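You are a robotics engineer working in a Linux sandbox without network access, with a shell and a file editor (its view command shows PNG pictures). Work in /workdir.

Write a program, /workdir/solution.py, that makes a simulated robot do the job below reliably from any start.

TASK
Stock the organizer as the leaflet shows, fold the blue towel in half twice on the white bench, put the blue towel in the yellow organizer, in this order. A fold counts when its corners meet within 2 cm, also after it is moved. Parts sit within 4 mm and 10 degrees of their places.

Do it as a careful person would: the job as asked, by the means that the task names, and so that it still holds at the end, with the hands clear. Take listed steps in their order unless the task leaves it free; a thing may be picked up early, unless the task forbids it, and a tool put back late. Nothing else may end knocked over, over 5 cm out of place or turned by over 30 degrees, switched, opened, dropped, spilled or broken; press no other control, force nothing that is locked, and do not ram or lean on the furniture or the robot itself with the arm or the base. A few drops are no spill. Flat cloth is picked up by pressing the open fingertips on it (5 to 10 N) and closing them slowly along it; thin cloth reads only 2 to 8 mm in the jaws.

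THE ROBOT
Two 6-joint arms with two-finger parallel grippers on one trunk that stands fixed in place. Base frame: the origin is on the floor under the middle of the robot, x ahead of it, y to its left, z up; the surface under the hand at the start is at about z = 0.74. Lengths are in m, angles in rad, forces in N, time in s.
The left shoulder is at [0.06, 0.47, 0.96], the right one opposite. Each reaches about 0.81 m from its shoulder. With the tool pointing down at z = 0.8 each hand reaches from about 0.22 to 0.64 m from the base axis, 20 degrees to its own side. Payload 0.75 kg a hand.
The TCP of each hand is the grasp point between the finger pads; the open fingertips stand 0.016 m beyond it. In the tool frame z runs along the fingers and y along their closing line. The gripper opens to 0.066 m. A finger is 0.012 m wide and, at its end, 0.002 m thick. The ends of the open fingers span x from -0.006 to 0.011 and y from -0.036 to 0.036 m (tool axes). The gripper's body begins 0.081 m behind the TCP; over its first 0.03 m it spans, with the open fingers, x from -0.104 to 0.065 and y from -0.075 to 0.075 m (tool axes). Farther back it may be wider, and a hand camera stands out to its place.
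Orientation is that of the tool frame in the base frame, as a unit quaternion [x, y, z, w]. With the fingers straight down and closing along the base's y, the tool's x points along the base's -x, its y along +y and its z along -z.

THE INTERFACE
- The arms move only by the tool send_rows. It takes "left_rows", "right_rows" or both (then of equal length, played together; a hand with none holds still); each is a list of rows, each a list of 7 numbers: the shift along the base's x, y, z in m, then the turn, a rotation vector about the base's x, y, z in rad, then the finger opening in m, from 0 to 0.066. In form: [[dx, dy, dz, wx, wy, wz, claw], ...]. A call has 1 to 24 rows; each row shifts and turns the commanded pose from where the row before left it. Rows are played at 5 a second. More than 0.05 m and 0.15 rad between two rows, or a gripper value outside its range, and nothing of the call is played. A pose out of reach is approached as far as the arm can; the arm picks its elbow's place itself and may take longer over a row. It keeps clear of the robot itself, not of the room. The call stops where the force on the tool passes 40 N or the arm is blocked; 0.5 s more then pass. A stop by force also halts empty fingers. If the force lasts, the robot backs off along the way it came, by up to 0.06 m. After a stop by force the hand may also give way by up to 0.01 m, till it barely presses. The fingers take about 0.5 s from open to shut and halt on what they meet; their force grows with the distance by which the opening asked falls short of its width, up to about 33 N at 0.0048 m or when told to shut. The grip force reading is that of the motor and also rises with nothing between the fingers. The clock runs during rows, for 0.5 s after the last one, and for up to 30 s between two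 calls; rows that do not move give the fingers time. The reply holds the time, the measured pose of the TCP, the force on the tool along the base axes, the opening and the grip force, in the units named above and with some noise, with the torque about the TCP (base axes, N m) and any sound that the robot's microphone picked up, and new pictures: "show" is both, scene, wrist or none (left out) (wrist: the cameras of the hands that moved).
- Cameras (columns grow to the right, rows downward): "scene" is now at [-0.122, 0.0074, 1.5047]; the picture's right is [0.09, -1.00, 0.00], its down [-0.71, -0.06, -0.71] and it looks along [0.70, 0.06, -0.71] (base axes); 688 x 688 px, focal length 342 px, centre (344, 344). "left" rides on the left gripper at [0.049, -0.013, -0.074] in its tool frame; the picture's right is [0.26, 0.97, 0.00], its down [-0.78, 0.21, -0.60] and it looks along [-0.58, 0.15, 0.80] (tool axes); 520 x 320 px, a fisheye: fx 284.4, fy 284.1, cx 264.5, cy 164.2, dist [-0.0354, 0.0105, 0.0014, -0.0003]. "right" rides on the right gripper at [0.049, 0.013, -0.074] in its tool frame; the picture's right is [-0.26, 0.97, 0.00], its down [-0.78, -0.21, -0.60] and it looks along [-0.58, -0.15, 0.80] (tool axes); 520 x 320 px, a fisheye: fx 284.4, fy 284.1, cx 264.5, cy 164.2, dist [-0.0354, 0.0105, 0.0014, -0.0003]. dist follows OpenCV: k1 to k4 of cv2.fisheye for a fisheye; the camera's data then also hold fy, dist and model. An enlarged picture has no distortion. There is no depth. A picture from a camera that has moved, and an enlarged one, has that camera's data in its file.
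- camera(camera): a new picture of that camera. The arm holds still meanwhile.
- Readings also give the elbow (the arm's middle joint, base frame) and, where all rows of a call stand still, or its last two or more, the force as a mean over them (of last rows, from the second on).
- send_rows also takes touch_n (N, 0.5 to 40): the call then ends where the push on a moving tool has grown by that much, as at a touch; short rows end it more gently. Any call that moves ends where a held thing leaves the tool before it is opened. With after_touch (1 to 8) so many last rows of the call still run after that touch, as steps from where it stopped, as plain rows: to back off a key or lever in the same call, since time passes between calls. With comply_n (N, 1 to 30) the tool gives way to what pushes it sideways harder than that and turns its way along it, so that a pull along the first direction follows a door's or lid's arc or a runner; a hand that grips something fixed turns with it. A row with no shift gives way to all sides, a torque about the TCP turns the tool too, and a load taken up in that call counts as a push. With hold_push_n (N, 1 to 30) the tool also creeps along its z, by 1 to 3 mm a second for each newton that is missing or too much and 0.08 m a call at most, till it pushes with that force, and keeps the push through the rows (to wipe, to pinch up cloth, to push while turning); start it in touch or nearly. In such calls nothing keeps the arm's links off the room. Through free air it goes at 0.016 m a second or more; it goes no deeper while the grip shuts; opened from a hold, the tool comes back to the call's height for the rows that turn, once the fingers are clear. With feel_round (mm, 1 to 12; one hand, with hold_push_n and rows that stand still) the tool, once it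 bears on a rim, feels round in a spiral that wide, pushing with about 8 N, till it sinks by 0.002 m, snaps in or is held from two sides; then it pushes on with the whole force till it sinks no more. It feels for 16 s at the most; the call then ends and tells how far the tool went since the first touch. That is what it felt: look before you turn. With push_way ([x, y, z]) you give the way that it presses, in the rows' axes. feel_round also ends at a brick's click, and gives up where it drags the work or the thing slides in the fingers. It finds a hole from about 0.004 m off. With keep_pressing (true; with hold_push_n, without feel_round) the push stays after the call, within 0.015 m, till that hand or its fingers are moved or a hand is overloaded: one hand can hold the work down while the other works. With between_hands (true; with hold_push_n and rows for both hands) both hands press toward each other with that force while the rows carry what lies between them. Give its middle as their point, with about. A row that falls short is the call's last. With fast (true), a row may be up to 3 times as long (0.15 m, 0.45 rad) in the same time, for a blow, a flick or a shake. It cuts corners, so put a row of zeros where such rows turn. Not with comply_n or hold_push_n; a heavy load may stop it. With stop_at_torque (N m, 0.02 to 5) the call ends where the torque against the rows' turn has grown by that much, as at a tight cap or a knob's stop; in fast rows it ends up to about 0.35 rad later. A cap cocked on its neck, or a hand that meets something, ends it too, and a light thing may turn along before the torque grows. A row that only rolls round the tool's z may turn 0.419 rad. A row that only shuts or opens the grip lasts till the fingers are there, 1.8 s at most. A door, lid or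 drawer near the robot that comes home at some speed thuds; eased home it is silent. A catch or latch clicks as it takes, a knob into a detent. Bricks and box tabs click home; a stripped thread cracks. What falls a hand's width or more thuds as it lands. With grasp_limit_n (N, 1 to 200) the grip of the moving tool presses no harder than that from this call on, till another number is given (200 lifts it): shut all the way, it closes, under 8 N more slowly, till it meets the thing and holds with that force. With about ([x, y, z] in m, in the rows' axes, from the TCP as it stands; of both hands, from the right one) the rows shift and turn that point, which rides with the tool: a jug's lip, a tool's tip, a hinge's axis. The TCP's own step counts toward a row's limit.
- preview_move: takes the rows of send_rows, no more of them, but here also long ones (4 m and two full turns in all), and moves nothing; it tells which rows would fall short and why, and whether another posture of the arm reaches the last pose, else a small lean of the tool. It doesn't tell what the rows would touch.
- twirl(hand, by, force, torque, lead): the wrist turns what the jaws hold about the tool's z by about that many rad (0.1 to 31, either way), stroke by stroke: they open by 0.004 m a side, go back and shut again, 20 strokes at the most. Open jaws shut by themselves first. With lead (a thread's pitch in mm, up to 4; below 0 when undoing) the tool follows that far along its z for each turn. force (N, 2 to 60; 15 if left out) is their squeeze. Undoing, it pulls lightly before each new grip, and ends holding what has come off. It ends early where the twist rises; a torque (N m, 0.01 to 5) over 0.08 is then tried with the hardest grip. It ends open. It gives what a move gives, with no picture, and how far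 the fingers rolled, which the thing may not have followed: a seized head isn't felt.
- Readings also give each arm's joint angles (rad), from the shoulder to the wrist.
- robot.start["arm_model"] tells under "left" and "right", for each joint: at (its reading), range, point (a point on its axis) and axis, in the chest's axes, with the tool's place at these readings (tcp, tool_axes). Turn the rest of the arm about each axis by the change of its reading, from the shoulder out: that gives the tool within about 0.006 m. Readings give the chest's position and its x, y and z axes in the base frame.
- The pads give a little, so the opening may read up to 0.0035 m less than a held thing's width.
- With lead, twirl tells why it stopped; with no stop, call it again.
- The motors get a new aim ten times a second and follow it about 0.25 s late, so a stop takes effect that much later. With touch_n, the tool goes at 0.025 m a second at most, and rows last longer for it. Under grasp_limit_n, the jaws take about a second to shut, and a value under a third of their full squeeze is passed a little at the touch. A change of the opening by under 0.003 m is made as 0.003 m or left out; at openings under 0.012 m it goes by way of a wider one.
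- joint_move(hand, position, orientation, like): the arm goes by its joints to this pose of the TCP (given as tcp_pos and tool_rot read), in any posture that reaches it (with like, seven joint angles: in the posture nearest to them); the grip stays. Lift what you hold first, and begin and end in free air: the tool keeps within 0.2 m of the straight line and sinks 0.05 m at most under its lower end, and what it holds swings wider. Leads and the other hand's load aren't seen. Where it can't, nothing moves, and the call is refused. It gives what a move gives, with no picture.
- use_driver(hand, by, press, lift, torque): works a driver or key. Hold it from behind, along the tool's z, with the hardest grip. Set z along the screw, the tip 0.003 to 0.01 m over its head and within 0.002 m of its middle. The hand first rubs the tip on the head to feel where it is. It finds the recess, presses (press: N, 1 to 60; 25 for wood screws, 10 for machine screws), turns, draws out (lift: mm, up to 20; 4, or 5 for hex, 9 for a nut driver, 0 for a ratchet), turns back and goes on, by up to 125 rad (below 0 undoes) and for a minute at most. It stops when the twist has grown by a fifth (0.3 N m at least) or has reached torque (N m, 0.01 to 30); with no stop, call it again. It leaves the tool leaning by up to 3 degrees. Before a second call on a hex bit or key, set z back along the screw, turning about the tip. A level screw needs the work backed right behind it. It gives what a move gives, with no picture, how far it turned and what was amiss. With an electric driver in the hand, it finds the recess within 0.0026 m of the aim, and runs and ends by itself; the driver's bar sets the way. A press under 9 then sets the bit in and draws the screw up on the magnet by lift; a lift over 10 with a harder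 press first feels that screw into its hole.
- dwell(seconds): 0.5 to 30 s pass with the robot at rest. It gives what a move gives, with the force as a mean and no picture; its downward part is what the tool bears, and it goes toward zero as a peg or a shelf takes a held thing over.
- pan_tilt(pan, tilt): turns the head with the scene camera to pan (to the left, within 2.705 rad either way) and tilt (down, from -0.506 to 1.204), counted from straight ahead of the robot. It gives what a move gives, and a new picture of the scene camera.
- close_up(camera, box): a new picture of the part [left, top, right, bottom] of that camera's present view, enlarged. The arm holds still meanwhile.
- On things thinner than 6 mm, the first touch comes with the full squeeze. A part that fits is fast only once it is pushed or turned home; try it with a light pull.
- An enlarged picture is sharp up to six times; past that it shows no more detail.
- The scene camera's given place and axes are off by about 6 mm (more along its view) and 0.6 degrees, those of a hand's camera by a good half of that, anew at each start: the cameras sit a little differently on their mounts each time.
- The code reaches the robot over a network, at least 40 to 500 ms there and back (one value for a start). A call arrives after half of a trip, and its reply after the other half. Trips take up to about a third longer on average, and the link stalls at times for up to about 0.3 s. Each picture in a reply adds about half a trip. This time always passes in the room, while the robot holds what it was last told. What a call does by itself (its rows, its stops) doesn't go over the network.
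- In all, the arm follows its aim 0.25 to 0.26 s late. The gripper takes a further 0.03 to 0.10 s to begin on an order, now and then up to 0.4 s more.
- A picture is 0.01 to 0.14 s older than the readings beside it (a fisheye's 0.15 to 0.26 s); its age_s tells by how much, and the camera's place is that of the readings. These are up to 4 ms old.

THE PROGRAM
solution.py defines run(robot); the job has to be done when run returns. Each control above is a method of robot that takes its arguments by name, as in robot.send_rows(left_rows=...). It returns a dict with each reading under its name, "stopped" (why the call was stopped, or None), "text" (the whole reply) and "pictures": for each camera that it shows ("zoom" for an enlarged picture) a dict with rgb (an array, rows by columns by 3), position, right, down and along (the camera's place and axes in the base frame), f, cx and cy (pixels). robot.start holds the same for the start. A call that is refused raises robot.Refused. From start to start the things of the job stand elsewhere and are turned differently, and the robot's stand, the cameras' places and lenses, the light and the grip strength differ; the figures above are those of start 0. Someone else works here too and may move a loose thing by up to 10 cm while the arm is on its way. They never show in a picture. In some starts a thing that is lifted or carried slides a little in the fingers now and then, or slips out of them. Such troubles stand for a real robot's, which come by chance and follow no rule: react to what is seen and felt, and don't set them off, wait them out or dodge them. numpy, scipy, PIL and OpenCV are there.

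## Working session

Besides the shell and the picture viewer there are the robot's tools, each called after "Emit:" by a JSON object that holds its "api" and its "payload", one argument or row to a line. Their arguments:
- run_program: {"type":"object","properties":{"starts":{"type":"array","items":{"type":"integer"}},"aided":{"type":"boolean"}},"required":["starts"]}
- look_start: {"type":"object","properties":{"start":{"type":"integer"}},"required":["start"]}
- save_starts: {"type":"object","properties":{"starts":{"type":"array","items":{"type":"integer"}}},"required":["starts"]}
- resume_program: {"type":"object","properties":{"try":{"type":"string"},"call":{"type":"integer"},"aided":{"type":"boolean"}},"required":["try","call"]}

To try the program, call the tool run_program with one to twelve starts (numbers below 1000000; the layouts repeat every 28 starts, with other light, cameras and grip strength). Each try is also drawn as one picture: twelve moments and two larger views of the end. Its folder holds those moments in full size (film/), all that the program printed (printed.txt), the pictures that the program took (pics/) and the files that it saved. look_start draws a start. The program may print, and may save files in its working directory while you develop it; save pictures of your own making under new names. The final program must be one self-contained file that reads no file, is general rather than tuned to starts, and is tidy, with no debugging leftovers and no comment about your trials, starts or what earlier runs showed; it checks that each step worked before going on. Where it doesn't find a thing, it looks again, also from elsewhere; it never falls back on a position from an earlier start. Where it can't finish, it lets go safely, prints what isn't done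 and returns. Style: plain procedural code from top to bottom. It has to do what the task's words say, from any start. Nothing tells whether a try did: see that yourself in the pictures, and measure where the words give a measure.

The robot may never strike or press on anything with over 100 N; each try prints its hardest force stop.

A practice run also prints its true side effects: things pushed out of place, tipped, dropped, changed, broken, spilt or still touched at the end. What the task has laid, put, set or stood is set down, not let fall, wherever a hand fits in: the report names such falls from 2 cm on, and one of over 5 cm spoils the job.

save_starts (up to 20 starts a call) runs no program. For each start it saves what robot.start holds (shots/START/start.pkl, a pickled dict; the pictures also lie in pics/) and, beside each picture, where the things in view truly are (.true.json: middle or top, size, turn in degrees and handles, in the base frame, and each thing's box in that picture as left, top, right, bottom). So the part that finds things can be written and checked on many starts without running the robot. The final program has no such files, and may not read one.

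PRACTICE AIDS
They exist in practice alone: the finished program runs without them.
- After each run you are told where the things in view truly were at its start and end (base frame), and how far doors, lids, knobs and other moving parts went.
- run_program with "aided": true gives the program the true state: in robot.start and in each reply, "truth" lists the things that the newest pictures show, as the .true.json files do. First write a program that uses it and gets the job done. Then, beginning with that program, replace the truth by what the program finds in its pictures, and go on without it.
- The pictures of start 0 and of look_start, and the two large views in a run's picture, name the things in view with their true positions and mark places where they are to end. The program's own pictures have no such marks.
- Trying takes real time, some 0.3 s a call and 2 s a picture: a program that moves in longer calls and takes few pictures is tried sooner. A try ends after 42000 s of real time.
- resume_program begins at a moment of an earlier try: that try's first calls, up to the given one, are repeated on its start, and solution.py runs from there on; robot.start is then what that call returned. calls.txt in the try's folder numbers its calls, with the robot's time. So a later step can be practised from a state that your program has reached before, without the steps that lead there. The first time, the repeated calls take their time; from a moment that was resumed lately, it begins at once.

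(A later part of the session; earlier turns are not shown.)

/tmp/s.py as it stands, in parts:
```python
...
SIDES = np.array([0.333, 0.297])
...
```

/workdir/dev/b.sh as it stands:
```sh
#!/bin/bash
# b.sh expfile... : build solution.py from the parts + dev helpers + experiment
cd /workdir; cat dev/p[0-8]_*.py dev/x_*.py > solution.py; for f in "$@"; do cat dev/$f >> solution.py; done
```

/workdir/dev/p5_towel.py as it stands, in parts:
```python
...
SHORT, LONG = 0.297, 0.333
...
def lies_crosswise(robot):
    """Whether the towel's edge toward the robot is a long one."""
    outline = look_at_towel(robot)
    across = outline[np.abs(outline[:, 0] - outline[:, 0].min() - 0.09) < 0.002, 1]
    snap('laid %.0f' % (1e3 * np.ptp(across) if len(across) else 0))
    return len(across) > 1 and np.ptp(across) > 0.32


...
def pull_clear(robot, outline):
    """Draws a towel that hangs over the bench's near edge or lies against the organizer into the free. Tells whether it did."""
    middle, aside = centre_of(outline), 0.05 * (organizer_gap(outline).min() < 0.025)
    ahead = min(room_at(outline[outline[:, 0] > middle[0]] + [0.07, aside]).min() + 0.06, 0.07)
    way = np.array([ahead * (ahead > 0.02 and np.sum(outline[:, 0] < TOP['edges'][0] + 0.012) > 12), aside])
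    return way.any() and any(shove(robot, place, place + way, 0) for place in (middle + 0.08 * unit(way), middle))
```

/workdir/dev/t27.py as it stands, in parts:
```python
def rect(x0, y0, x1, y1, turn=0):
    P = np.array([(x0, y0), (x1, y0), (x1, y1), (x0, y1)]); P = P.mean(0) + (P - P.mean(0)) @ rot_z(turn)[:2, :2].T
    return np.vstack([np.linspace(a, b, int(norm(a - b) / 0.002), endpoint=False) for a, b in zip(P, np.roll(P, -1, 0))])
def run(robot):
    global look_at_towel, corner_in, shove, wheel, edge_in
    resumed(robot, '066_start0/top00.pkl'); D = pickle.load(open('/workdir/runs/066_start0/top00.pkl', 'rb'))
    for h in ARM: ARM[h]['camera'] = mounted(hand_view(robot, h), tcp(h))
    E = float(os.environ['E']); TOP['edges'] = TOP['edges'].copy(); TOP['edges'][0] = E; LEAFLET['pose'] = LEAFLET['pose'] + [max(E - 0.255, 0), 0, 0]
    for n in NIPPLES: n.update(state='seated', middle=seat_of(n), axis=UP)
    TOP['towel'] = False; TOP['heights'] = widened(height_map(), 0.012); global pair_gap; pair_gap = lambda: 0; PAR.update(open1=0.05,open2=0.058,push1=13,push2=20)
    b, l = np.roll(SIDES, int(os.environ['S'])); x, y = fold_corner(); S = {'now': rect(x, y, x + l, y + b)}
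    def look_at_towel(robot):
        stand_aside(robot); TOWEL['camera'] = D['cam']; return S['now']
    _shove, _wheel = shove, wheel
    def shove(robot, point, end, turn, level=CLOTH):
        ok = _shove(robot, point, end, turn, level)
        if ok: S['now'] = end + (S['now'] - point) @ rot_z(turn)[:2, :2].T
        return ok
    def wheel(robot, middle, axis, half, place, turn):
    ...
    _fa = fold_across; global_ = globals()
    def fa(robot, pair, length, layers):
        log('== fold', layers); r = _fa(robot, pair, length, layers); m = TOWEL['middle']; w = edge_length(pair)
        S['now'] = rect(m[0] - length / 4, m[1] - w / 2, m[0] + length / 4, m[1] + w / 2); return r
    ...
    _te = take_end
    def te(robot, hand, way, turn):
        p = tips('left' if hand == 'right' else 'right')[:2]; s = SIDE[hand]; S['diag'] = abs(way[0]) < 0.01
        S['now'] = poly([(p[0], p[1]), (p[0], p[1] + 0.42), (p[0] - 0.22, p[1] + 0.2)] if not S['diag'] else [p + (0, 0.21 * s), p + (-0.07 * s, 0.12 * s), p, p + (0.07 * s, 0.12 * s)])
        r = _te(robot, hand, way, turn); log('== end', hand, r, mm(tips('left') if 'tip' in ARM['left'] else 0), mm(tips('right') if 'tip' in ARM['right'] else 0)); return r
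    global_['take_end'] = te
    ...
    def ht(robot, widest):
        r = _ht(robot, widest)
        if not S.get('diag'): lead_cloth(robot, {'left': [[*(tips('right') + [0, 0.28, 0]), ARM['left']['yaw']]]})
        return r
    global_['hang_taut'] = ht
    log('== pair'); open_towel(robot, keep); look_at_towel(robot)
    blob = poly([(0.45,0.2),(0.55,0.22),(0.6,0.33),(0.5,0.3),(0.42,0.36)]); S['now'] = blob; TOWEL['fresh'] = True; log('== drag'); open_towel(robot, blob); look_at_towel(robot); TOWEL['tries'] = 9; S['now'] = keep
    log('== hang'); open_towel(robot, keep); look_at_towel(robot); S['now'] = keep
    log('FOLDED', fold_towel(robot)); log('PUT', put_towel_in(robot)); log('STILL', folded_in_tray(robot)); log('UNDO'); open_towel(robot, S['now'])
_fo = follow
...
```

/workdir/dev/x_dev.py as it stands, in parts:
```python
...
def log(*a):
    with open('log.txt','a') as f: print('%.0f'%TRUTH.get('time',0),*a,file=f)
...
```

```bash
cd /workdir; cat dev/p6_fold.py; cat dev/e28.py; cat dev/sum.sh
```

```text
# ---------------------------------------------------------------- folding the towel

# By the number of layers: how far from its sides the towel is pinched, and how far the hands part again as it hangs.
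INSET, TAUT = {1: 0.016, 2: 0.02}, {1: 0.01, 2: 0.003}


def lies_as(outline, length, breadth):
    """The corners of the towel, if it lies flat, so long ahead and so broad across. Else None."""
    corners, missing, crooked = fit_sides(outline)
    log('   fit', length, breadth, corners is not None and (mm(side_lengths(corners)), mm(missing), mm(crooked), mm(corners[0])))
    flat = crooked < 0.008 and missing.max() < 0.016
    return corners if flat and np.abs(side_lengths(corners) - [breadth, length, breadth, length] - 0.003).max() < 0.0135 else None


def folded_once(robot):
    """The corners of the towel, if it lies folded in half with its ends meeting at the near side. Else None."""
    corners = lies_as(look_at_towel(robot), LONG / 2, SHORT)
    return corners if corners is not None and all(norm(spread_at(robot, corners, k)) < 0.015 for k in (0, 3)) else None


def folded_twice(robot):
    """Whether the towel lies folded in four with its corners meeting at the near left. Halves that lie askew widen the near side."""
    corners = lies_as(look_at_towel(robot), SHORT / 2, LONG / 2)
    if corners is None:
        return False
    near, _, far, _ = side_lengths(corners)
    return norm(np.maximum(spread_at(robot, corners, 3), [near - far, 0])) < 0.0175


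def side_grip(hand, point, along, opening, lean=0):
    """A hand's pinch on this point near the towel's side. Or None."""
    for yaw in bearing(-SIDE[hand] * along) + SIDE[hand] * np.array([0, 0.15, 0.3]):
        pose = level_tips(hand, at(point, CLOTH + 0.001), yaw, lean, 0.95)
        if pose is not None:
            return {'pose': pose, 'yaw': yaw, 'lean': np.arcsin(pose[1][:2, 2] @ heading(yaw)), 'opening': opening, 'drift': (0, 0)}
    return None


def flat_half(outline):
    """The middles of the towel's long sides, if it is spread lengthwise and its near or far half lies flat. Else None."""
    corners = sorted(outline_corners(outline), key=lambda corner: corner['point'][0])
    for pair in ({'right': right, 'left': left} for right in corners for left in corners if left is not right):
        inward = frame_of(pair)[1] * np.sign(frame_of(pair)[1] @ (centre_of(outline) - pair['right']['point']))
        within = LONG / 2 + 0.02 - (outline - pair['right']['point']) @ inward
        if (abs(turn_for(pair)) > 0.5 or abs(edge_length(pair) - SHORT + 0.002) > 0.012 or within.min() > 0.1 - LONG / 2
                or area_of(outline) < (0.78 if inward[0] > 0 else 0.96) * SHORT * LONG):
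            continue
        half = outline[within > 0]
        found, missing, crooked = fit_sides(np.vstack([half, half + 2 * within[within > 0, None] * inward]))
        ends = [0, 3] if inward[0] > 0 else [1, 2]
        log('   half', ends, mm(edge_length(pair)), crooked < 1 and (mm(missing[ends]), mm(crooked)), mm(np.ptp(within)))
        if crooked < 0.0075 and missing[ends].max() < 0.02:
            for hand, point in zip(('right', 'left'), found[ends]):
                side = outline[np.argmin(norm(outline - point - LONG / 2 * inward))]
                pair[hand] = {'point': point + (LONG / 2 + 0.002) * unit(side - point)}
            return pair
    return None


def middle_grips(pair, layers):
    """Both hands' pinches on the line between two points of the towel's sides, leaning apart as much as they need. Or None."""
    (along, ahead), best = frame_of(pair), (0.014, None)
    nearer = {'left': 0.001, 'right': 0.001 if layers == 1 else -0.003}
    for leans in ([(0, 0)], [(0.25, 0.6), (0.25, 0.72), (0.35, 0.72)])[layers - 1]:
        grips = {hand: side_grip(hand, pair[hand]['point'] - SIDE[hand] * INSET[layers] * along - nearer[hand] * ahead, along, 0.05, lean)
                 for hand, lean in zip(('left', 'right'), leans)}
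        gap = hands_gap(grips['left']['pose'], grips['right']['pose']) if all(grips.values()) else 0
        if best[0] < min(gap - 0.002, 0.018):
            best = (gap, grips)
    return best[1]


def fold_across(robot, pair, layers):
    """Lifts the towel by the line between the middles of its sides and lays both halves down with their ends toward the robot.
    Tells whether it did."""
    along, grips = frame_of(pair)[0], middle_grips(pair, layers)
    for hand, camera in hover(robot, grips).items():
        beyond = edge_in(camera, pair[hand]['point'], bearing(SIDE[hand] * along), CLOTH + 0.002 * (hand == 'right' and layers == 2))
        shift, (position, axes) = np.clip(beyond or 0, -0.006, 0.012) * SIDE[hand] * along, grips[hand]['pose']
        pair[hand]['point'], grips[hand]['pose'] = pair[hand]['point'] + shift, (position + at(shift, 0), axes)
    if layers == 2: log('  first', gathers(True))  #dev
    if layers == 1:
        gather(robot, grips, 12)
    if (layers == 2 and not gather_twofold(robot, grips)) or not all(map(holds_cloth, ARM)):
        let_go(robot, [hand for hand in ARM if 'tip' in ARM[hand]], 0.05)
        return False
    if layers == 2: log('  gathered', gathers())  #dev
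    log('   middle', layers, *[mm(tips(hand) - at(pair[hand]['point'], BENCH)) for hand in ARM], [round(float(ARM[hand]['lean']), 2) for hand in ARM], mm(span()), mm(edge_length(pair)), [ARM[hand]['width'] for hand in ARM])
    if layers == 2: peek(robot, 'pinched', at_=at((pair['left']['point'] + pair['right']['point']) / 2, CLOTH), half=0.2)  #dev
    return lay_by_crease(robot, pair, (LONG if layers == 1 else SHORT) / 2 - 0.005, layers)


def lay_by_crease(robot, pair, hang, layers):
    """Lifts the towel, which the hands hold on the crease between two points, and lays it down with its ends toward the robot.
    Tells whether they held it to the end."""
    along, breadth = frame_of(pair)[0], edge_length(pair)
    width = breadth - 2 * INSET[layers] + TAUT[layers]
    ends = {hand: tips(hand)[:2] + SIDE[hand] * along * (width - span()) / 2 for hand in ARM}
    if not (lead_cloth(robot, {hand: [[*ends[hand], BENCH + z, bearing(-SIDE[hand] * along)] for z in (0.04, hang + 0.015)] for hand in ARM}, 0.025)
            and lay_over_edge(robot, hang, width, fold_corner()[1] + breadth / 2, hang + 0.03, 0.45 * (layers - 1))):
        spread_towel(robot)
        return False
    log('LAID', layers, '-', spread4() if layers == 2 else mm(pair_gap()), true_gaps(), mm(span()), mm(width))
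    if layers == 2: peek(robot, 'landed', at_=at(TOWEL['middle'], CLOTH), half=0.17)  #dev
    open_along(robot, np.array([1, 0]))
    leave_cloth(robot, list(ARM))
    TOWEL['loose'] = np.pi if layers == 1 else 3 * np.pi / 4
    return True


def open_along(robot, way):
    """Opens both hands while they go on a little way, which leaves the cloth lying."""
    send(robot, {hand: [(share * at(0.012 * way, 0.004), DOWN) for share in (0, 0.2, 0.6, 1, 1)] for hand in ARM},
         {hand: [0.012, 0.035, 0.05, 0.06] for hand in ARM})


def curling(hand, point, inward, side, bite, roll, lean=0):
    """The grip on an edge: the finger on one side rests on the towel, the other comes up to it along the bench. Or None."""
    yaw, opening = wrap(bearing(inward) - side * np.pi / 2), bite + 0.014
    pose = level_tips(hand, at(point + (bite - opening / 2) * inward, CLOTH + 0.001), yaw, lean, 0.95)
    return pose and {'pose': rolled(pose, yaw, side * roll), 'yaw': yaw, 'lean': np.arcsin(pose[1][:2, 2] @ heading(yaw)), 'opening': opening,
                     'drift': opening / 2 * inward}


def side_middles(corners):
    return {'right': {'point': corners[:2].mean(0)}, 'left': {'point': corners[2:].mean(0)}}


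def fold_again(robot, corners):
    """Turns the folded towel so that its open side faces left, and folds it across. Tells whether it did."""
    axis = bearing(corners[3] + corners[2] - corners[0] - corners[1])
    for _ in range(4):
        if abs(axis) < 0.3 and middle_grips(side_middles(corners), 2) is not None:
            return fold_across(robot, side_middles(corners), 2)
        if not wheel(robot, corners.mean(0), axis, 0.1, fold_corner() + [SHORT / 2 - 0.03, LONG / 4 - 0.005], -axis - 0.03):
            break
        corners, TOWEL['loose'] = lies_as(look_at_towel(robot), SHORT, LONG / 2), np.pi / 2
        snap('turned'); log('  TURNED', true_gaps(), corners is not None)
        if corners is None:
            break
        axis = bearing(corners[1] + corners[2] - corners[0] - corners[3])
    return False


def open_towel(robot, outline):
    """Does one thing toward laying the towel flat: pulls it into the free, drags it by a corner, or spreads it from two corners or from one point."""
    (score, pair), share = best_pair(outline), area_of(outline) / (SHORT * LONG)
    if share > 0.6 and score < 0.5 and TOWEL['pulls'] < 2 and pull_clear(robot, outline):
        snap('pull %.2f' % score)
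        TOWEL['pulls'] += 1
        return
    TOWEL['tries'] += 1
    folded, hopeful = TOWEL['loose'] is not None, TOWEL['tries'] < 6 + 2 * (score > 0.4)
    enough = 0.2 if folded else max(0.28 * 0.75 ** len(TOWEL['drags']) * np.interp(share, [0.55, 0.8], [1, 0.4]), 0.1)
    draggable = not folded and (TOWEL['fresh'] or share > 0.45) and len(TOWEL['drags']) < 2 + 2 * TOWEL['fresh']
    drag = plan_drag(outline) if hopeful and score < enough and draggable else None
    if drag is not None:
        snap('drag %.2f' % score, [(drag['corner']['point'], drag['end'])])
        return drag_towel(robot, drag)
    take, TOWEL['pulls'] = take_top_corner if folded else take_corner, 0
    if hopeful and score > enough:
        snap('pair %.2f' % score, [(pair['right']['point'], pair['left']['point'])])
        if take(robot, 'right', pair['right'], turn_for(pair)) and not take(robot, 'left', corner_again(robot, pair['left']), turn_for(pair)):
            return smooth_out(robot, ['right'])
    else:
        snap('hang %.2f' % score)
        TOWEL['tries'] = 0
        take_anywhere(robot, outline, take)
    spread_towel(robot)


def fold_towel(robot):
    """Opens the towel and folds it twice, till the folds come out right. Tells whether they did."""
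    failed = 0
    while TOWEL['steps'] < 70:
        TOWEL['steps'] += 1
        outline = look_at_towel(robot)
        log('LOOK', 'area %.2f' % (area_of(outline) / (SHORT * LONG)))
        pair = flat_half(outline)
        if pair is None or middle_grips(pair, 1) is None or failed > 1:
            failed = 0
            open_towel(robot, outline)
            continue
        snap('fold')
        if not fold_across(robot, pair, 1):
            failed += 1
            continue
        corners = folded_once(robot)
        TOWEL['tries'] = TOWEL['tries'] + 2 if corners is None else 0
        snap('F1'); log('FOLD1', true_gaps(), corners is not None)
        if corners is not None and fold_again(robot, corners):
            good = folded_twice(robot)
            snap('F2'); log('FOLD2', spread4(), true_gaps(), good)
            if good:
                return True
    return False


# ---------------------------------------------------------------- putting the towel away

TRAY, HALF_TRAY = np.array([0.055, 0]), np.array([0.106, 0.123])


def tray_entry():
    """The heading over the tray's nearest free wall, and how far that wall is from the tray's middle."""
    walls = ((-np.pi / 2, HALF_TRAY[1]), (np.pi, HALF_TRAY[0]), (np.pi / 2, HALF_TRAY[1]))
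    return min(((wrap(ORGANIZER['pose'][2] + way), half) for way, half in walls), key=lambda wall: abs(wall[0] + np.pi / 2))


def turn_to(robot, outline, front, goal, place):
    """Shoves the folded towel to a place, with the side that faces the heading front toward the heading goal.
    Returns its outline and that side's heading."""
    for _ in range(3):
        middle, _, _, angle = box_of(outline)
        front += wrap(4 * (angle - front)) / 4
        turn = wrap(goal - front)
        if abs(turn) < 0.22 and norm(place - middle) < 0.035:
            break
        if not any(shove(robot, middle, middle + share * (place - middle), turn) for share in (1, 0.7, 0.4, 0)):
            shove(robot, middle, place, 0)
            turn = 0
        outline, front = look_at_towel(robot), front + turn
        log('  TURNED', true_gaps(), box_of(outline))
    return outline, front + wrap(4 * (box_of(outline)[3] - front)) / 4


def crease_grip(point, front, bite=0.02):
    return curling('right', point, -heading(front), 1, bite, 0.2)


def take_crease(robot, outline, front):
    """Takes the folded towel by the very edge of the crease that faces this heading. Tells whether it holds it."""
    middle, way = box_of(outline)[0], heading(front)
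    point = middle + ((outline - middle) @ way)[np.abs(cross(way, outline - middle)) < 0.01].max() * way
    for bite in (0.02, 0.027):
        grip = crease_grip(point, front, bite)
        beyond = grip and edge_in(hover(robot, {'right': grip})['right'], point, front, CLOTH + 0.005)
        log('   crease', beyond)
        point = point + (beyond or 0) * way
        grip = crease_grip(point, front, bite)
        if beyond is not None and grip and close_on_cloth(robot, {'right': grip}, 8, 0.006):
            return True
    return False


def draw_into_tray(robot, depth):
    """Draws the held towel, which is so deep, over the wall into the tray and lets go."""
    (entry, half), tray = tray_entry(), on_organizer(TRAY + [0.012, 0], 0)[:2]
    peek(robot, 'T1', ['right'])
    end = min(depth / 2 - 0.01, half - 0.045)
    stations = ((-half - 0.027, 0.8), (-0.05, 0.8), (end, 0.78), (end, FLOOR + 0.014))
    lead_cloth(robot, {'right': [[*tips('right')[:2], 0.785, ARM['right']['yaw']]]
                       + [[*(tray + along * heading(entry)), z, entry + np.pi / 2] for along, z in stations]}, 0.012)
    peek(robot, 'T3', ['right'])
    let_go(robot, ['right'], 0.036)
    TOWEL.update(middle=tray, loose=entry + 3 * np.pi / 4)


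def beyond_tray(outline):
    """How far the outline reaches over the tray's walls."""
    return (np.abs(in_organizer(outline) - TRAY) - HALF_TRAY).max()


def put_towel_in(robot):
    """Puts the folded towel, whose last crease faces ahead, in the tray. Tells whether it lies within the walls."""
    front, outline = 0, look_at_towel(robot)
    for _ in range(6):
        (entry, half), tray, middle = tray_entry(), on_organizer(TRAY, 0)[:2], box_of(outline)[0]
        if beyond_tray(outline) < 0.006:
            return True
        if beyond_tray(middle[None]) < -0.03:
            shove(robot, middle, tray, 0, FLOOR + 0.002)
        else:
            if organizer_gap(outline).min() > -0.02:
                place = tray - (half + 0.125) * heading(entry)
                while crease_grip(place + 0.11 * heading(entry) + [0.02, 0.02], entry) is None and place[0] > 0.4:
                    place = place - [0.01, 0]
                outline, front = turn_to(robot, outline, front, entry, place)
                snap('staged')
                TOWEL['loose'] = front + 3 * np.pi / 4
            front += wrap(4 * (box_of(outline)[3] - front)) / 4
            if take_crease(robot, outline, front):
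                draw_into_tray(robot, np.ptp(outline @ heading(front)))
        outline = look_at_towel(robot)
        snap('T', mid=(0.52, -0.15)); log('PUT', true_gaps(), box_of(outline), mm(beyond_tray(outline)))
    return beyond_tray(outline) < 0.006


def folded_in_tray(robot):
    """Whether the towel's corners still meet."""
    outline = look_at_towel(robot)
    corners = fit_sides(outline)[0]
    if corners is None or not 0.85 < 4 * area_of(outline) / (SHORT * LONG) < 1.2:
        return False
    return norm(spread_at(robot, corners, np.argmax(corners @ heading(TOWEL['loose'])), FLOOR + 0.002)) < 0.0195

SPAN = 900
def run(robot):
    begin(robot); LIMIT[0] = TRUTH['time'] + SPAN
    try:
        look_over_bench(robot); back = make_room(robot)
        for n in NIPPLES: n.update(state='seated', middle=seat_of(n), axis=UP)
        TOP['towel'] = False; TOP['heights'] = widened(height_map(), 0.012)
        while fold_towel(robot):
            if LIMIT[0] - TRUTH['time'] < 60: LIMIT[0] = TRUTH['time'] + 60
            ok = put_towel_in(robot); log('IN', ok, ok and folded_in_tray(robot), spread4())
            if LIMIT[0] - TRUTH['time'] < 250: break
    except GiveUp as e: log('GIVEUP', e)
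    look_away(robot)
#!/bin/bash
for d in $(ls -d /workdir/runs/$1_start* | sort -V); do echo "== ${d##*start}"; grep -E " TOP |FOLD|IN |GIVEUP|LAID|  seed " $d/log.txt | awk '{ if ($2=="TOP") {if ($4!="end" && $4!="F1" && $4!="F2" && $4!="turned" && $4!="T") printf "%s:%s%s@%s ", $3,$4,($4 ~ /pair|hang|pull|drag/ ? $5 : ""),$1} else if ($2=="FOLD1") printf "[F1 %s] ", $NF; else if ($2=="FOLD2") printf "[F2 %s %s] ", $4, $NF; else if ($2=="LAID") printf "L%s%s/%s ", $3,$4,($3==2?$6:$5); else if ($2=="seed") printf "seed%s ", $NF; else printf "[%s %s %s %s] ", $2,$3,$4,$6 } END {print ""}'; done
```

```bash
cd /workdir; python3 - <<'EOF'
s = open('dev/t27.py').read()
s = s.replace("b, l = np.roll(SIDES, int(os.environ['S']))", "b, l = np.roll([SHORT, LONG], int(os.environ['S']))")
s = s.replace("def fa(robot, pair, length, layers):\n        log('== fold', layers); r = _fa(robot, pair, length, layers);", "def fa(robot, pair, layers):\n        length = LONG if layers == 1 else SHORT; log('== fold', layers); r = _fa(robot, pair, layers);")
s = s.replace("def te(robot, hand, way, turn):", "def te(robot, hand, way):").replace("_te(robot, hand, way, turn)", "_te(robot, hand, way)")
s = s.replace("    log('FOLDED'", "    log('== pull'); S['now'] = rect(x - 0.06, y - 0.03, x + l - 0.06, y + b - 0.03); log(pull_clear(robot, S['now'])); S['now'] = rect(x, y, x + SHORT, y + LONG); log('CROSS', lies_crosswise(robot)); S['now'] = keep; log('CROSS', lies_crosswise(robot))\n    log('FOLDED'")
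open('dev/t27.py','w').write(s)
EOF
dev/b.sh t27.py; (E=0.245 S=0 W=0.004 timeout 500 python3 dev/mock.py 0 2>&1 | tail -20); grep -vE "bear|shut|down|aimed|over|rubbed" /tmp/mock/999_start0/log.txt | cut -c1-170 | tail -90
```

```text
mock ok: calls 260 sim s 451 pics 36
127    taut [383] [0.004, 0.004] c1[109,-118,-301] c1[115,265,-309]
145 TOP 5 end 0.36 [449, 368, 741, 412, 285, 764, 518, 240, 741, 595, 464, 741]
150    nip left seen [2, 2] effort 0.00 c1[89,59,22]
156     closed ('left', 0.004, 'c1[74,67,-1]')
156 == end left [0.3212 0.2242] [338, 219, 765] [541, 24, 755]
161      part [299] [16]
162      part [314] [15]
163      part [304] [-10]
163    taut [304] [0.004, 0.004] c1[114,-32,-297] c1[119,271,-295]
172 TOP 6 laid 173 0.36 [449, 368, 741, 412, 285, 764, 518, 240, 741, 595, 464, 741]
186 == pull
195    shoved left [2, 0, -3] [-7, -3, 4] [-0.4  0.4  0.6]
197 True
201 TOP 7 laid 333 0.36 [449, 368, 741, 412, 285, 764, 518, 240, 741, 595, 464, 741]
201 CROSS True
201 TOP 8 laid 297 0.36 [449, 368, 741, 412, 285, 764, 518, 240, 741, 595, 464, 741]
201 CROSS False
201 LOOK area 1.00
201    half [0, 3] [297] ([0, 0], [0]) [333]
201 TOP 9 fold 0.36 [449, 368, 741, 412, 285, 764, 518, 240, 741, 595, 464, 741]
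201 == fold 1
218    middle 1 [-5, -14, 22] [-2, 14, 30] [0.0, 0.6] [263] [291] [0.004, 0.004]
228 LAID 1 - [0]  [263] [269]
236    fit 0.1665 0.297 ([291, 166, 291, 166], [0, 0, 0, 0], [0], [278, 10])
236    stack 0 [inf inf]
236    stack 3 [inf inf]
236 TOP 10 F1 0.36 [449, 368, 741, 412, 285, 764, 518, 240, 741, 595, 464, 741]
236 FOLD1  True
236    wheel (np.float64(0.05438786040297195), np.float64(2.220446049250313e-16), np.float64(0.7853981633974485)) 1.5707963267948968 -1.6007963267948968
248    wheeled ([6, -5, 21], array([-0.4,  0.4,  0.6])) ([2, 3, 17], array([ 0.5, -0.7, -0.1]))
251 WHEEL True
256    fit 0.297 0.1665 ([166, 291, 166, 291], [0, 0, 0, 0], [0], [271, 9])
256 TOP 11 turned 0.36 [449, 368, 741, 412, 285, 764, 518, 240, 741, 595, 464, 741]
256   TURNED  True
256 == fold 2
263   first low 174 top 117 near[-37,-83,23] far[-77,-224,0]
276    seed left low 174 top 117 near[-37,-83,23] far[-77,-224,0] [0.004, 0.05]
278    seed [449, 368, 741, 412, 285, 764, 518, 240, 741, 595, 464, 741] [0.004, 0.05] 
288    seed right low 174 top 117 near[-37,-83,23] far[-77,-224,0] [0.004, 0.004]
290    seed [449, 368, 741, 412, 285, 764, 518, 240, 741, 595, 464, 741] [0.004, 0.004] 
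290   gathered low 174 top 117 near[-37,-83,23] far[-77,-224,0]
290    middle 2 [-8, -15, 24] [-1, 13, 29] [0.26, 0.6] [132] [160] [0.004, 0.004]
290    pinched [449, 368, 741, 412, 285, 764, 518, 240, 741, 595, 464, 741] [] 
301 LAID 2 - MAX 257  [118] [123]
301    landed [449, 368, 741, 412, 285, 764, 518, 240, 741, 595, 464, 741] [] 
309    fit 0.1485 0.1665 ([160, 148, 161, 149], [0, 0, 0, 0], [0], [278, 10])
309    stack 3 [inf inf]
309 TOP 12 F2 0.36 [449, 368, 741, 412, 285, 764, 518, 240, 741, 595, 464, 741]
309 FOLD2 MAX 257  True
309 FOLDED True
320    shoved left [3, -1, -1] [-9, 3, 1] [-0.4  0.4  0.6]
327   TURNED  (array([0.5281, 0.0114]), 0.16050001978874207, 0.1484999805688858, np.float64(0.15332961890379226))
327 TOP 13 staged 0.36 [449, 368, 741, 412, 285, 764, 518, 240, 741, 595, 464, 741]
331    crease -0.003
338     closed ('right', 0.004, 'c2[-27,276,-33]')
338 == draw_into_tray
339    T1 [449, 368, 741, 412, 285, 764, 518, 240, 741, 595, 464, 741] [0.004] 
347    T3 [449, 368, 741, 412, 285, 764, 518, 240, 741, 595, 464, 741] [0.004] 
354 TOP 14 T 0.36 [449, 368, 741, 412, 285, 764, 518, 240, 741, 595, 464, 741]
354 PUT  (array([ 0.565, -0.235]), 0.16999998688697815, 0.15000000596046448, np.float64(3.141592653589793)) [-9]
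354 PUT True
354    stack 2 [inf inf]
354 STILL True
354 UNDO
354 TOP 15 hang 0.00 0.36 [449, 368, 741, 412, 285, 764, 518, 240, 741, 595, 464, 741]
354    pinch right effort 0.44 c2[-132,400,-1]
364     closed ('right', 0.004, 'c2[-121,416,-33]')
373 TOP 16 end 0.36 [449, 368, 741, 412, 285, 764, 518, 240, 741, 595, 464, 741]
378    nip left seen [2, 2] effort 0.00 c1[48,147,22]
383     closed ('left', 0.004, 'c1[42,164,-6]')
383 == end left [0.3617 0.1369] [370, 122, 770] [362, -73, 953]
389      part [280] [14]
390      part [296] [16]
391      part [310] [14]
393      part [326] [16]
394      part [340] [14]
395      part [355] [16]
396      part [369] [14]
397      part [385] [16]
398      part [376] [-9]
398    taut [376] [0.004, 0.004] c1[111,-108,-291] c1[116,266,-329]
417 TOP 17 end 0.36 [449, 368, 741, 412, 285, 764, 518, 240, 741, 595, 464, 741]
422    nip left seen [2, 2] effort 0.00 c1[92,62,22]
427     closed ('left', 0.004, 'c1[77,70,-1]')
427 == end left [0.3182 0.221 ] [335, 215, 765] [538, 21, 750]
433      part [298] [16]
434      part [312] [15]
435      part [303] [-10]
435    taut [303] [0.004, 0.004] c1[114,-33,-297] c1[118,270,-299]
444 TOP 18 laid 173 0.36 [449, 368, 741, 412, 285, 764, 518, 240, 741, 595, 464, 741]
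```

```bash
cd /workdir; cat dev/x_dev.py dev/x_towel.py dev/x_gath.py dev/x_par.py; cat dev/p4_slide.py
```

```text
import pickle, os, time, json
LOG=[]; TRUTH={}
_note=note
def note(reply):
    if reply.get('truth'):
        for t in reply['truth']:
            if 'nipple' not in t['name'] and 'centre' in t: TRUTH[t['name']]=t
        TRUTH['all']=reply['truth']
    if 'time' in reply: TRUTH['time']=reply['time']
    return _note(reply)
def log(*a):
    with open('log.txt','a') as f: print('%.0f'%TRUTH.get('time',0),*a,file=f)
np.set_printoptions(precision=4,suppress=True,linewidth=200)
def start_no(): return int(os.getcwd().split('start')[-1].split('_')[0])
def cached_calibrate(robot):
    note(robot.start); fn='/workdir/cache/cal%d.pkl'%start_no()
    if os.path.exists(fn):
        follow(robot, {hand: line(hand, tcp(hand), parked(hand), 0.045) for hand in ARM})
        pic = note(robot.pan_tilt(pan=0.08, tilt=0.85))['pictures']['scene']
        A,S,V=pickle.load(open(fn,'rb')); SCENE.update(S); SCENE['picture']=pic
        for h in ARM: ARM[h]['error']=A[h]['error']; ARM[h]['fingers']=A[h]['fingers']
        return V
    t0=time.time(); V=calibrate(robot); log('cal',time.time()-t0,[len(V[h]) for h in V],SCENE['error'],[ARM[h]['error'] for h in ARM])
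    pickle.dump((ARM,SCENE,V),open(fn,'wb')); pickle.dump(TRUTH,open(fn.replace('cal','truth'),'wb'))
    follow(robot, {hand: line(hand, tcp(hand), (tcp(hand)[0]+[0,0,0.1],tool(0)), 0.045) for hand in ARM})
    follow(robot, {hand: line(hand, tcp(hand), parked(hand), 0.045) for hand in ARM})
    return V
def corners(): return np.array(TRUTH['blue towel']['own_corners'])

_send=send
def send(robot,commands,grips,**o):
    t0=TRUTH.get('time',0); r=_send(robot,commands,grips,**o); n=len(next(iter(commands.values())))
    if n<5 and r['time']-t0>5.5 and not o.get('hold_push_n') and not o.get('touch_n'): log('  SLOW %.1f'%(r['time']-t0),r['text'][:260].replace('\n',' | '))
    if r['stopped']: log('  STOP',r['stopped'][11:82],r['left_wrist_force'],r['right_wrist_force'])
    return r
SHOT=[0]
def truth_box():
    o=TRUTH['yellow organizer']; a=np.radians(o['yaw']+90)
    return {'middle':np.array(o['centre'][:2]),'yaw':a}
KEPT=[0]
def keep(tag,hand,view,nipple,held=None):
    cam={k:v for k,v in view.items() if k not in('colour','classes')}
    pickle.dump(dict(tag=tag,hand=hand,cam=cam,mount=ARM[hand]['camera']|{'rgb':None},pose=tcp(hand),width=ARM[hand]['width'],k=NIPPLES.index(nipple) if False else [n is nipple for n in NIPPLES].index(True),held=held,nipples=[dict(n) for n in NIPPLES],org=ORGANIZER['pose'],white=dict(WHITE),truth=TRUTH.get('all')),open('k%03d_%s.pkl'%(KEPT[0],tag),'wb')); KEPT[0]+=1
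def log_truth():
    out=[]
    for n in NIPPLES:
        T=[t for t in TRUTH.get('all',[]) if t['name'].startswith(n['kind']) and abs(t['size'][2]-n['length'])<0.003]
        out.append(n['state'][:2]+(':%d/%d'%(1e3*norm(np.array(T[0]['centre'])-n['middle']),T[0]['tilt']) if T and n['middle'] is not None else ''))
    log('TRUTH',*out)
def begin(robot):
    V = cached_calibrate(robot)
    for h in ARM: ARM[h]['camera'] = mounted(hand_view(robot, h), tcp(h))
    WHITE.update(scene=white_of(SCENE['bench']), left=white_of(V['left']), right=white_of(V['right']))
    find_bench([read_view(c, 'scene') for c in SCENE['bench']])
    H = cv2.dilate(ARM['right']['fingers'].astype(np.uint8), np.ones((5, 5)))
    return [read_view(c, 'right', H) for c in V['right']]
def keep_views(views,tag='s'):
    pickle.dump(dict(views=[{k:v for k,v in w.items() if k not in('colour','classes')}|{'seen':w['colour'][...,3]>0.5} for w in views],nipples=[dict(n) for n in NIPPLES],org=ORGANIZER['pose'],white=dict(WHITE),top=dict(TOP),truth=TRUTH.get('all')),open(tag+'%03d.pkl'%KEPT[0],'wb'))
def experiment(robot): pass
LIMIT=[1e9]
_follow=follow
def follow(robot,paths,grip=None,**o):
    if TRUTH.get('time',0)>LIMIT[0]: LIMIT[0]=1e9; raise GiveUp('time limit')
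    return _follow(robot,paths,grip,**o)

def mm(v, d=0): return ((np.asarray(v) * 1e3).round(d) if d else (np.asarray(v) * 1e3).round().astype(int)).ravel().tolist()
OFFS = []
def tc(): return corners() + (at(np.median(OFFS, 0), 0) if OFFS else 0)
def learn_offset(outline):
    C = outline_corners(outline)
    for p in corners():
        c = min(C, key=lambda c: norm(c['point'] - p[:2]))
        if p[2] < 0.7425 and abs(c['angle'] - 1.57) < 0.3 and norm(c['point'] - p[:2]) < 0.018: OFFS.append(c['point'] - 0.001 * c['inward'] - p[:2])
def nearest_true(p):
    if 'blue towel' not in TRUTH: return ''
    k = np.argmin(norm(tc() - p)); return 'c%d%s' % (k, str(mm(tc()[k] - p)).replace(' ', ''))
def true_gaps():
    if 'blue towel' not in TRUTH: return ''
    T = tc(); return ' '.join('%d-%d%s' % (j, i, str(mm(T[j] - T[i])).replace(' ', '')) for i in range(4) for j in range(4) if (T[i][2], i) < (T[j][2], j) and norm(T[i] - T[j]) < 0.07)
def snap(tag,arrows=(),mid=(0.52,0.2),half=0.33):
    cam=TOWEL['camera']; g=level_grid(mid,half,0.001,0.743); im=sample(cam,g)[::-1,::-1,::-1].copy()
    px=lambda q:(int((mid[1]+half-q[1])*1e3),int((mid[0]+half-q[0])*1e3)); T=TRUTH.get('blue towel')
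    for k,p in enumerate(tc() if T else []):
        u=px(on_level(cam['pos'],unit(p-cam['pos']),0.743))
        cv2.circle(im,u,3,(0,0,255),1); cv2.putText(im,'%d:%d'%(k,round((p[2]-0.74)*1e3)),(u[0]+5,u[1]),0,0.7,(0,0,255),2)
    for a,b in arrows: cv2.arrowedLine(im,px(a),px(b),(0,160,0),2,tipLength=0.08)
    cv2.putText(im,'s%d.%d %s'%(start_no(),SHOT[0],tag),(5,36),0,1.2,(0,100,0),3)
    cv2.imwrite('top%02d.png'%SHOT[0],im); dump(cam,tag,'top%02d.pkl'%SHOT[0]); SHOT[0]+=1
    log('TOP',SHOT[0]-1,tag,T and T['lies_open'],T and mm(tc()))
def dump(cam,tag,fn=None,**more):
    if fn is None: fn='w%03d_%s.pkl'%(KEPT[0],tag); KEPT[0]+=1
    T=TRUTH.get('blue towel')
    pickle.dump(dict(more,arm={h:{k:v for k,v in ARM[h].items() if k in ('tip','yaw','lean','pitch','inner','grip','slack')} for h in ARM},cam=cam,tag=tag,truth=T,tc=T and tc(),top={k:v for k,v in TOP.items() if k not in ("towel","heights")},org=dict(ORGANIZER),leaf=dict(LEAFLET),pose={h:tcp(h) for h in ARM},tips={h:tips(h) for h in ARM if 'tip' in ARM[h]}),open(fn,'wb'))
def wide(robot, tag, z=0.9):
    cam = scene_zoom(robot, at(fold_corner() + [0.07, 0.16], z), 0.25); dump(cam, tag); log('  ', tag, mm(tc()) if 'blue towel' in TRUTH else '', [ARM[h]['width'] for h in ARM], true_gaps())
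def gathers(fresh=False):
    if fresh: ORDER.clear()
    T = tc(); near = sorted(np.argsort(T[:, 0])[:2], key=lambda k: T[k, 2]) if not ORDER else ORDER[0]
    if not ORDER:
        far = [k for k in range(4) if k not in near]; ORDER.extend([near, [[k for k in far if (k - n) % 2][0] for n in near]])
    return 'low %d top %d' % tuple(1e3 * norm(T[a] - T[b]) for a, b in zip(*ORDER)) + ' near%s far%s' % tuple(str(mm(T[o[1]] - T[o[0]])).replace(' ', '') for o in ORDER)
ORDER = []

VAR = ['']; PAR = dict(in1=(0.016, 0.016), in2=(0.02, 0.02), near1=(0.001, 0.001), near2=(0.001, -0.004), push1=12, push2=15, pr=19, in3=0.016, taut=(0.01, 0.003))
def pop():
    Q = json.load(open('/workdir/dev/queue.json'))
    if 'mock' not in os.getcwd(): json.dump(Q[1:], open('/workdir/dev/queue.json', 'w'))
    return Q[int(os.environ.get('V', 0))]
def show(robot, tag):
    outline = look_at_towel(robot); snap(tag); log(tag, spread4(), true_gaps(), box_of(outline)); return outline


# ---------------------------------------------------------------- making room on the bench

ASIDE = {'left': (np.array([0.3, 0.6, 0.93]), tool(0.3)), 'right': (np.array([0.27, -0.47, 0.97]), tool(0.3))}
EASY_REACH = 0.56            # a more stretched arm reads its own friction as a high force
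SPIN = 0.028                 # pushed this far (m) beside its centre of mass, the organizer turns by 1 rad per m


def cross(a, b):
    return a[..., 0] * b[..., 1] - a[..., 1] * b[..., 0]


def low_tip(axes):
    """The lowest point of the fingertips, in the tool's axes."""
    return np.stack(np.broadcast_arrays(0.002 + 0.006 * np.clip(-axes[..., 2, 0] / 0.1, -1, 1), 0, TIP), -1)


def strain(hand, positions, axes):
    return np.maximum(norm(positions - HAND * axes[..., 2] - SHOULDER[hand]) - EASY_REACH, 0)


def stand_aside(robot):
    """Takes the empty hands out of the scene camera's view of the bench's middle."""
    for _ in range(2):
        paths = {}
        for hand in ARM:
            position, axes = tcp(hand)
            if norm(position - ASIDE[hand][0]) > 0.04 and 'tip' not in ARM[hand]:
                clear = position + max(0.92 - position[2], 0) * (UP - 0.5 * axes[:, 2] * [1, 1, 0]), axes
                paths[hand] = line(hand, (position, axes), clear, 0.048) + line(hand, clear, ASIDE[hand], 0.048)
        if paths:
            follow(robot, paths)


def organizer_weight():
    """The organizer's centre of mass, in its own axes."""
    seated = in_state('seated')
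    masses = np.array([0.5] + [140 * nipple['radius'] * nipple['length'] for nipple in seated])
    return masses @ ([(-0.035, 0)] + [nipple['place'] for nipple in seated]) / masses.sum()


def possible_pushes():
    """Pushes with the open fingertips on each side of the organizer. Yields their poses and the organizer's along them."""
    weight, gone = organizer_weight(), np.arange(0, 0.42, 0.003)
    for side in np.arange(4) * np.pi / 2:
        normal, across = heading(side), heading(side + np.pi / 2)
        half = HALF_ORGANIZER @ np.abs(across) - 0.042
        for place in np.r_[np.linspace(-half, half, 9), weight @ across + np.array([-0.012, 0, 0.012])]:
            yaws = ORGANIZER['pose'][2] + gone * (weight @ across - place) / SPIN
            centres = on_organizer(weight, 0)[:2] + 0.003 * (np.cumsum(heading(yaws + side), 1).T - heading(yaws[0] + side))
            poses = np.column_stack([centres - rot_z(yaws)[:, :2, :2] @ weight, yaws])
            touches = on_organizer(place * across - HALF_ORGANIZER * normal, BENCH + 0.006, poses)
            steps = np.unique(np.searchsorted(np.cumsum(norm(np.diff(touches, axis=0))), np.arange(0, 0.4, 0.014))[:-1])
            for lean in (0.5, 0.8):
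                axes = tool(yaws[steps] + side, lean)
                yield touches[steps] - np.einsum('nij,nj->ni', axes, low_tip(axes)), axes, poses[steps]


def best_push(cost):
    """The hand and the path of the push that lowers a cost of the organizer's pose the most, or None."""
    corners, heights = organizer_corners(), widened(height_map(), 0.004)
    room = min(leaflet_gap(corners).min() - 0.005, 0.015), min(bench_margin(corners).min() - 0.003, -0.03)
    best = (cost(ORGANIZER['pose'][None])[0] - 0.012, None)
    for positions, axes, poses in possible_pushes():
        corners, start = organizer_corners(poses), positions[0] - 0.022 * unit(axes[0, :, 2] * [1, 1, 0])
        doubt = 0.025 * np.abs(poses[:, 2] - poses[0, 2])
        free = (leaflet_gap(corners).min(1) > room[0] + doubt) & (bench_margin(corners).min(1) > room[1] + doubt)
        crowded = max(sunk(heights, gripper_points(OPEN), start, axes[0]), 0)
        for hand in ARM:
            fine = np.cumprod(free & reaches(hand, positions, axes) & reaches(hand, start, axes[0])) > 0
            costs = cost(poses) + doubt + 0.3 * (strain(hand, positions, axes) + crowded) + 10 * ~fine
            if costs.min() < best[0] and leaflet_gap(start - 0.15 * axes[0, :, 2]) > 0.06:
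                best = (costs.min(), (hand, [(start, axes[0])] + list(zip(positions, axes))[:np.argmin(costs) + 1], poses[np.argmin(costs)]))
    return best[1]


def find_organizer_again(robot, near):
    stand_aside(robot)
    for half in (0.3, 0.45):
        pose = find_organizer(scene_look(robot, near, half))
        if pose is not None:
            return place_organizer(pose)
    raise GiveUp('the organizer is not to be seen')


def slide_organizer(robot, cost, enough, tries):
    """Pushes the organizer till the cost of its pose is low enough. Returns the poses that it was pushed from."""
    left_behind = []
    for _ in range(tries):
        push = best_push(cost) if cost(ORGANIZER['pose'][None])[0] > enough else None
        if push is None:
            break
        hand, path, expected = push
        if travel(robot, hand, path[0], height_map(), grip=OPEN):
            left_behind.append(ORGANIZER['pose'])
            follow(robot, {hand: path[1:]})
            log('  pushed', hand, mm(tcp(hand)[0] - path[0][0]), mm(tcp(hand)[0] - path[-1][0]), ARM[hand]['force'])
            position, axes = tcp(hand)
            move(robot, hand, position - 0.025 * axes[:, 2], axes)
        before = ORGANIZER['pose']  #dev
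        find_organizer_again(robot, (ORGANIZER['pose'][:2] + expected[:2]) / 2)
        log('  slid', mm(ORGANIZER['pose'] - before), 'of', mm(expected - before), 'now', ORGANIZER['pose'], 'left', mm(organizer_corners()[:, 1].max()))
    return left_behind


def make_room(robot):
    """Slides the organizer to the right, so that both hands reach the free part of the bench. Returns the way back."""
    def cost(poses):
        in_the_way = np.maximum(organizer_corners(poses)[..., 1].max(1) + 0.09, 0)
        too_far = np.maximum(poses[:, 0] + TRAY[0] * np.cos(poses[:, 2]) - 0.57, 0)
        return in_the_way * (1 + np.abs(wrap(4 * poses[:, 2])) / 3) + 0.5 * too_far

    return slide_organizer(robot, cost, 0.05, 5)[::-1]


def slide_back(robot, way_back):
    """Slides the organizer back through these poses. Tells whether it ends near the last."""
    for goal in way_back:
        def cost(poses):
            return norm(poses[:, :2] - goal[:2]) + 0.12 * np.abs(wrap(poses[:, 2] - goal[2]))

        slide_organizer(robot, cost, 0.03, 4 if goal is way_back[-1] else 1)
    return not way_back or cost(ORGANIZER['pose'][None])[0] < 0.05
```

```bash
cd /workdir; (E=0.345 S=0 W=0.002 timeout 550 python3 dev/mock.py 0 2>&1 | tail -8); grep -E "==|seed|FOLD|PUT|STILL|OUT OF|PATHGAP|CROSS" /tmp/mock/999_start0/log.txt | cut -c1-130 | head -60; dev/b.sh e28.py; (W=0.004 timeout 20 python3 dev/mock.py 0 2>&1 | tail -5)
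```

```text
mock ok: calls 2322 sim s 4215 pics 158
6 == pair
55 == drag
80 == hang
108 == end right [ 0.4491 -0.0082] [449, 202, 926] [455, 8, 773]
155 == end left [0.4018 0.1814] [420, 176, 770] [622, -19, 756]
175     OUT OF REACH right [ 0.6247 -0.0134  0.7452 -0.852   0.      0.    ]
175     OUT OF REACH right [ 0.6294 -0.0093  0.7451 -0.852   0.      0.    ]
175     OUT OF REACH right [ 0.6341 -0.0052  0.745  -0.852   0.      0.    ]
175     OUT OF REACH right [ 0.6343 -0.005   0.739  -0.852   0.      0.    ]
187 == pull
202 CROSS True
202 CROSS False
202 == fold 1
241 FOLD1  True
263 == fold 2
283    seed left low 174 top 117 near[-37,-83,23] far[-77,-224,0] [0.002, 0.05]
285    seed [449, 368, 741, 412, 285, 764, 518, 240, 741, 595, 464, 741] [0.002, 0.05] 
296    seed left low 174 top 117 near[-37,-83,23] far[-77,-224,0] [0.002, 0.05]
298    seed [449, 368, 741, 412, 285, 764, 518, 240, 741, 595, 464, 741] [0.002, 0.05] 
310    seed left low 174 top 117 near[-37,-83,23] far[-77,-224,0] [0.002, 0.05]
312    seed [449, 368, 741, 412, 285, 764, 518, 240, 741, 595, 464, 741] [0.002, 0.05] 
323    seed left low 174 top 117 near[-37,-83,23] far[-77,-224,0] [0.002, 0.05]
325    seed [449, 368, 741, 412, 285, 764, 518, 240, 741, 595, 464, 741] [0.002, 0.05] 
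337    seed left low 174 top 117 near[-37,-83,23] far[-77,-224,0] [0.002, 0.05]
339    seed [449, 368, 741, 412, 285, 764, 518, 240, 741, 595, 464, 741] [0.002, 0.05] 
375 == end right [ 0.4513 -0.0064] [451, 204, 932] [458, 11, 774]
417 == end left [0.4017 0.1813] [420, 176, 770] [622, -19, 756]
438     OUT OF REACH right [ 0.6248 -0.0134  0.7452 -0.8578  0.      0.    ]
438     OUT OF REACH right [ 0.6295 -0.0094  0.7451 -0.8578  0.      0.    ]
438     OUT OF REACH right [ 0.6342 -0.0053  0.745  -0.8578  0.      0.    ]
438     OUT OF REACH right [ 0.6344 -0.0051  0.739  -0.8578  0.      0.    ]
533 == end right [ 0.4449 -0.0004] [445, 210, 955] [451, 17, 774]
579 == end left [0.4018 0.1814] [420, 176, 770] [622, -19, 756]
599     OUT OF REACH right [ 0.6247 -0.0134  0.7452 -0.8474  0.      0.    ]
599     OUT OF REACH right [ 0.6294 -0.0093  0.7451 -0.8474  0.      0.    ]
599     OUT OF REACH right [ 0.6341 -0.0051  0.745  -0.8474  0.      0.    ]
599     OUT OF REACH right [ 0.6343 -0.0049  0.739  -0.8474  0.      0.    ]
694 == end right [ 0.4448 -0.0003] [445, 210, 955] [451, 17, 774]
741 == end left [0.4018 0.1814] [420, 176, 770] [622, -19, 756]
761     OUT OF REACH right [ 0.6247 -0.0134  0.7452 -0.8474  0.      0.    ]
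761     OUT OF REACH right [ 0.6294 -0.0093  0.7451 -0.8474  0.      0.    ]
761     OUT OF REACH right [ 0.6341 -0.0051  0.745  -0.8474  0.      0.    ]
761     OUT OF REACH right [ 0.6343 -0.0049  0.739  -0.8474  0.      0.    ]
856 == end right [ 0.4448 -0.0003] [445, 210, 955] [451, 17, 774]
902 == end left [0.4018 0.1814] [420, 176, 770] [622, -19, 756]
922     OUT OF REACH right [ 0.6247 -0.0134  0.7452 -0.8474  0.      0.    ]
922     OUT OF REACH right [ 0.6294 -0.0093  0.7451 -0.8474  0.      0.    ]
922     OUT OF REACH right [ 0.6341 -0.0051  0.745  -0.8474  0.      0.    ]
922     OUT OF REACH right [ 0.6343 -0.0049  0.739  -0.8474  0.      0.    ]
1017 == end right [ 0.4448 -0.0003] [445, 210, 955] [451, 17, 774]
1063 == end left [0.4018 0.1814] [420, 176, 770] [622, -19, 756]
1084     OUT OF REACH right [ 0.6247 -0.0134  0.7452 -0.8474  0.      0.    ]
1084     OUT OF REACH right [ 0.6294 -0.0093  0.7451 -0.8474  0.      0.    ]
1084     OUT OF REACH right [ 0.6341 -0.0051  0.745  -0.8474  0.      0.    ]
1084     OUT OF REACH right [ 0.6343 -0.0049  0.739  -0.8474  0.      0.    ]
1179 == end right [ 0.4448 -0.0003] [445, 210, 955] [451, 17, 774]
1225 == end left [0.4018 0.1814] [420, 176, 770] [622, -19, 756]
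1245     OUT OF REACH right [ 0.6247 -0.0134  0.7452 -0.8474  0.      0.    ]
1245     OUT OF REACH right [ 0.6294 -0.0093  0.7451 -0.8474  0.      0.    ]
1245     OUT OF REACH right [ 0.6341 -0.0051  0.745  -0.8474  0.      0.    ]
```

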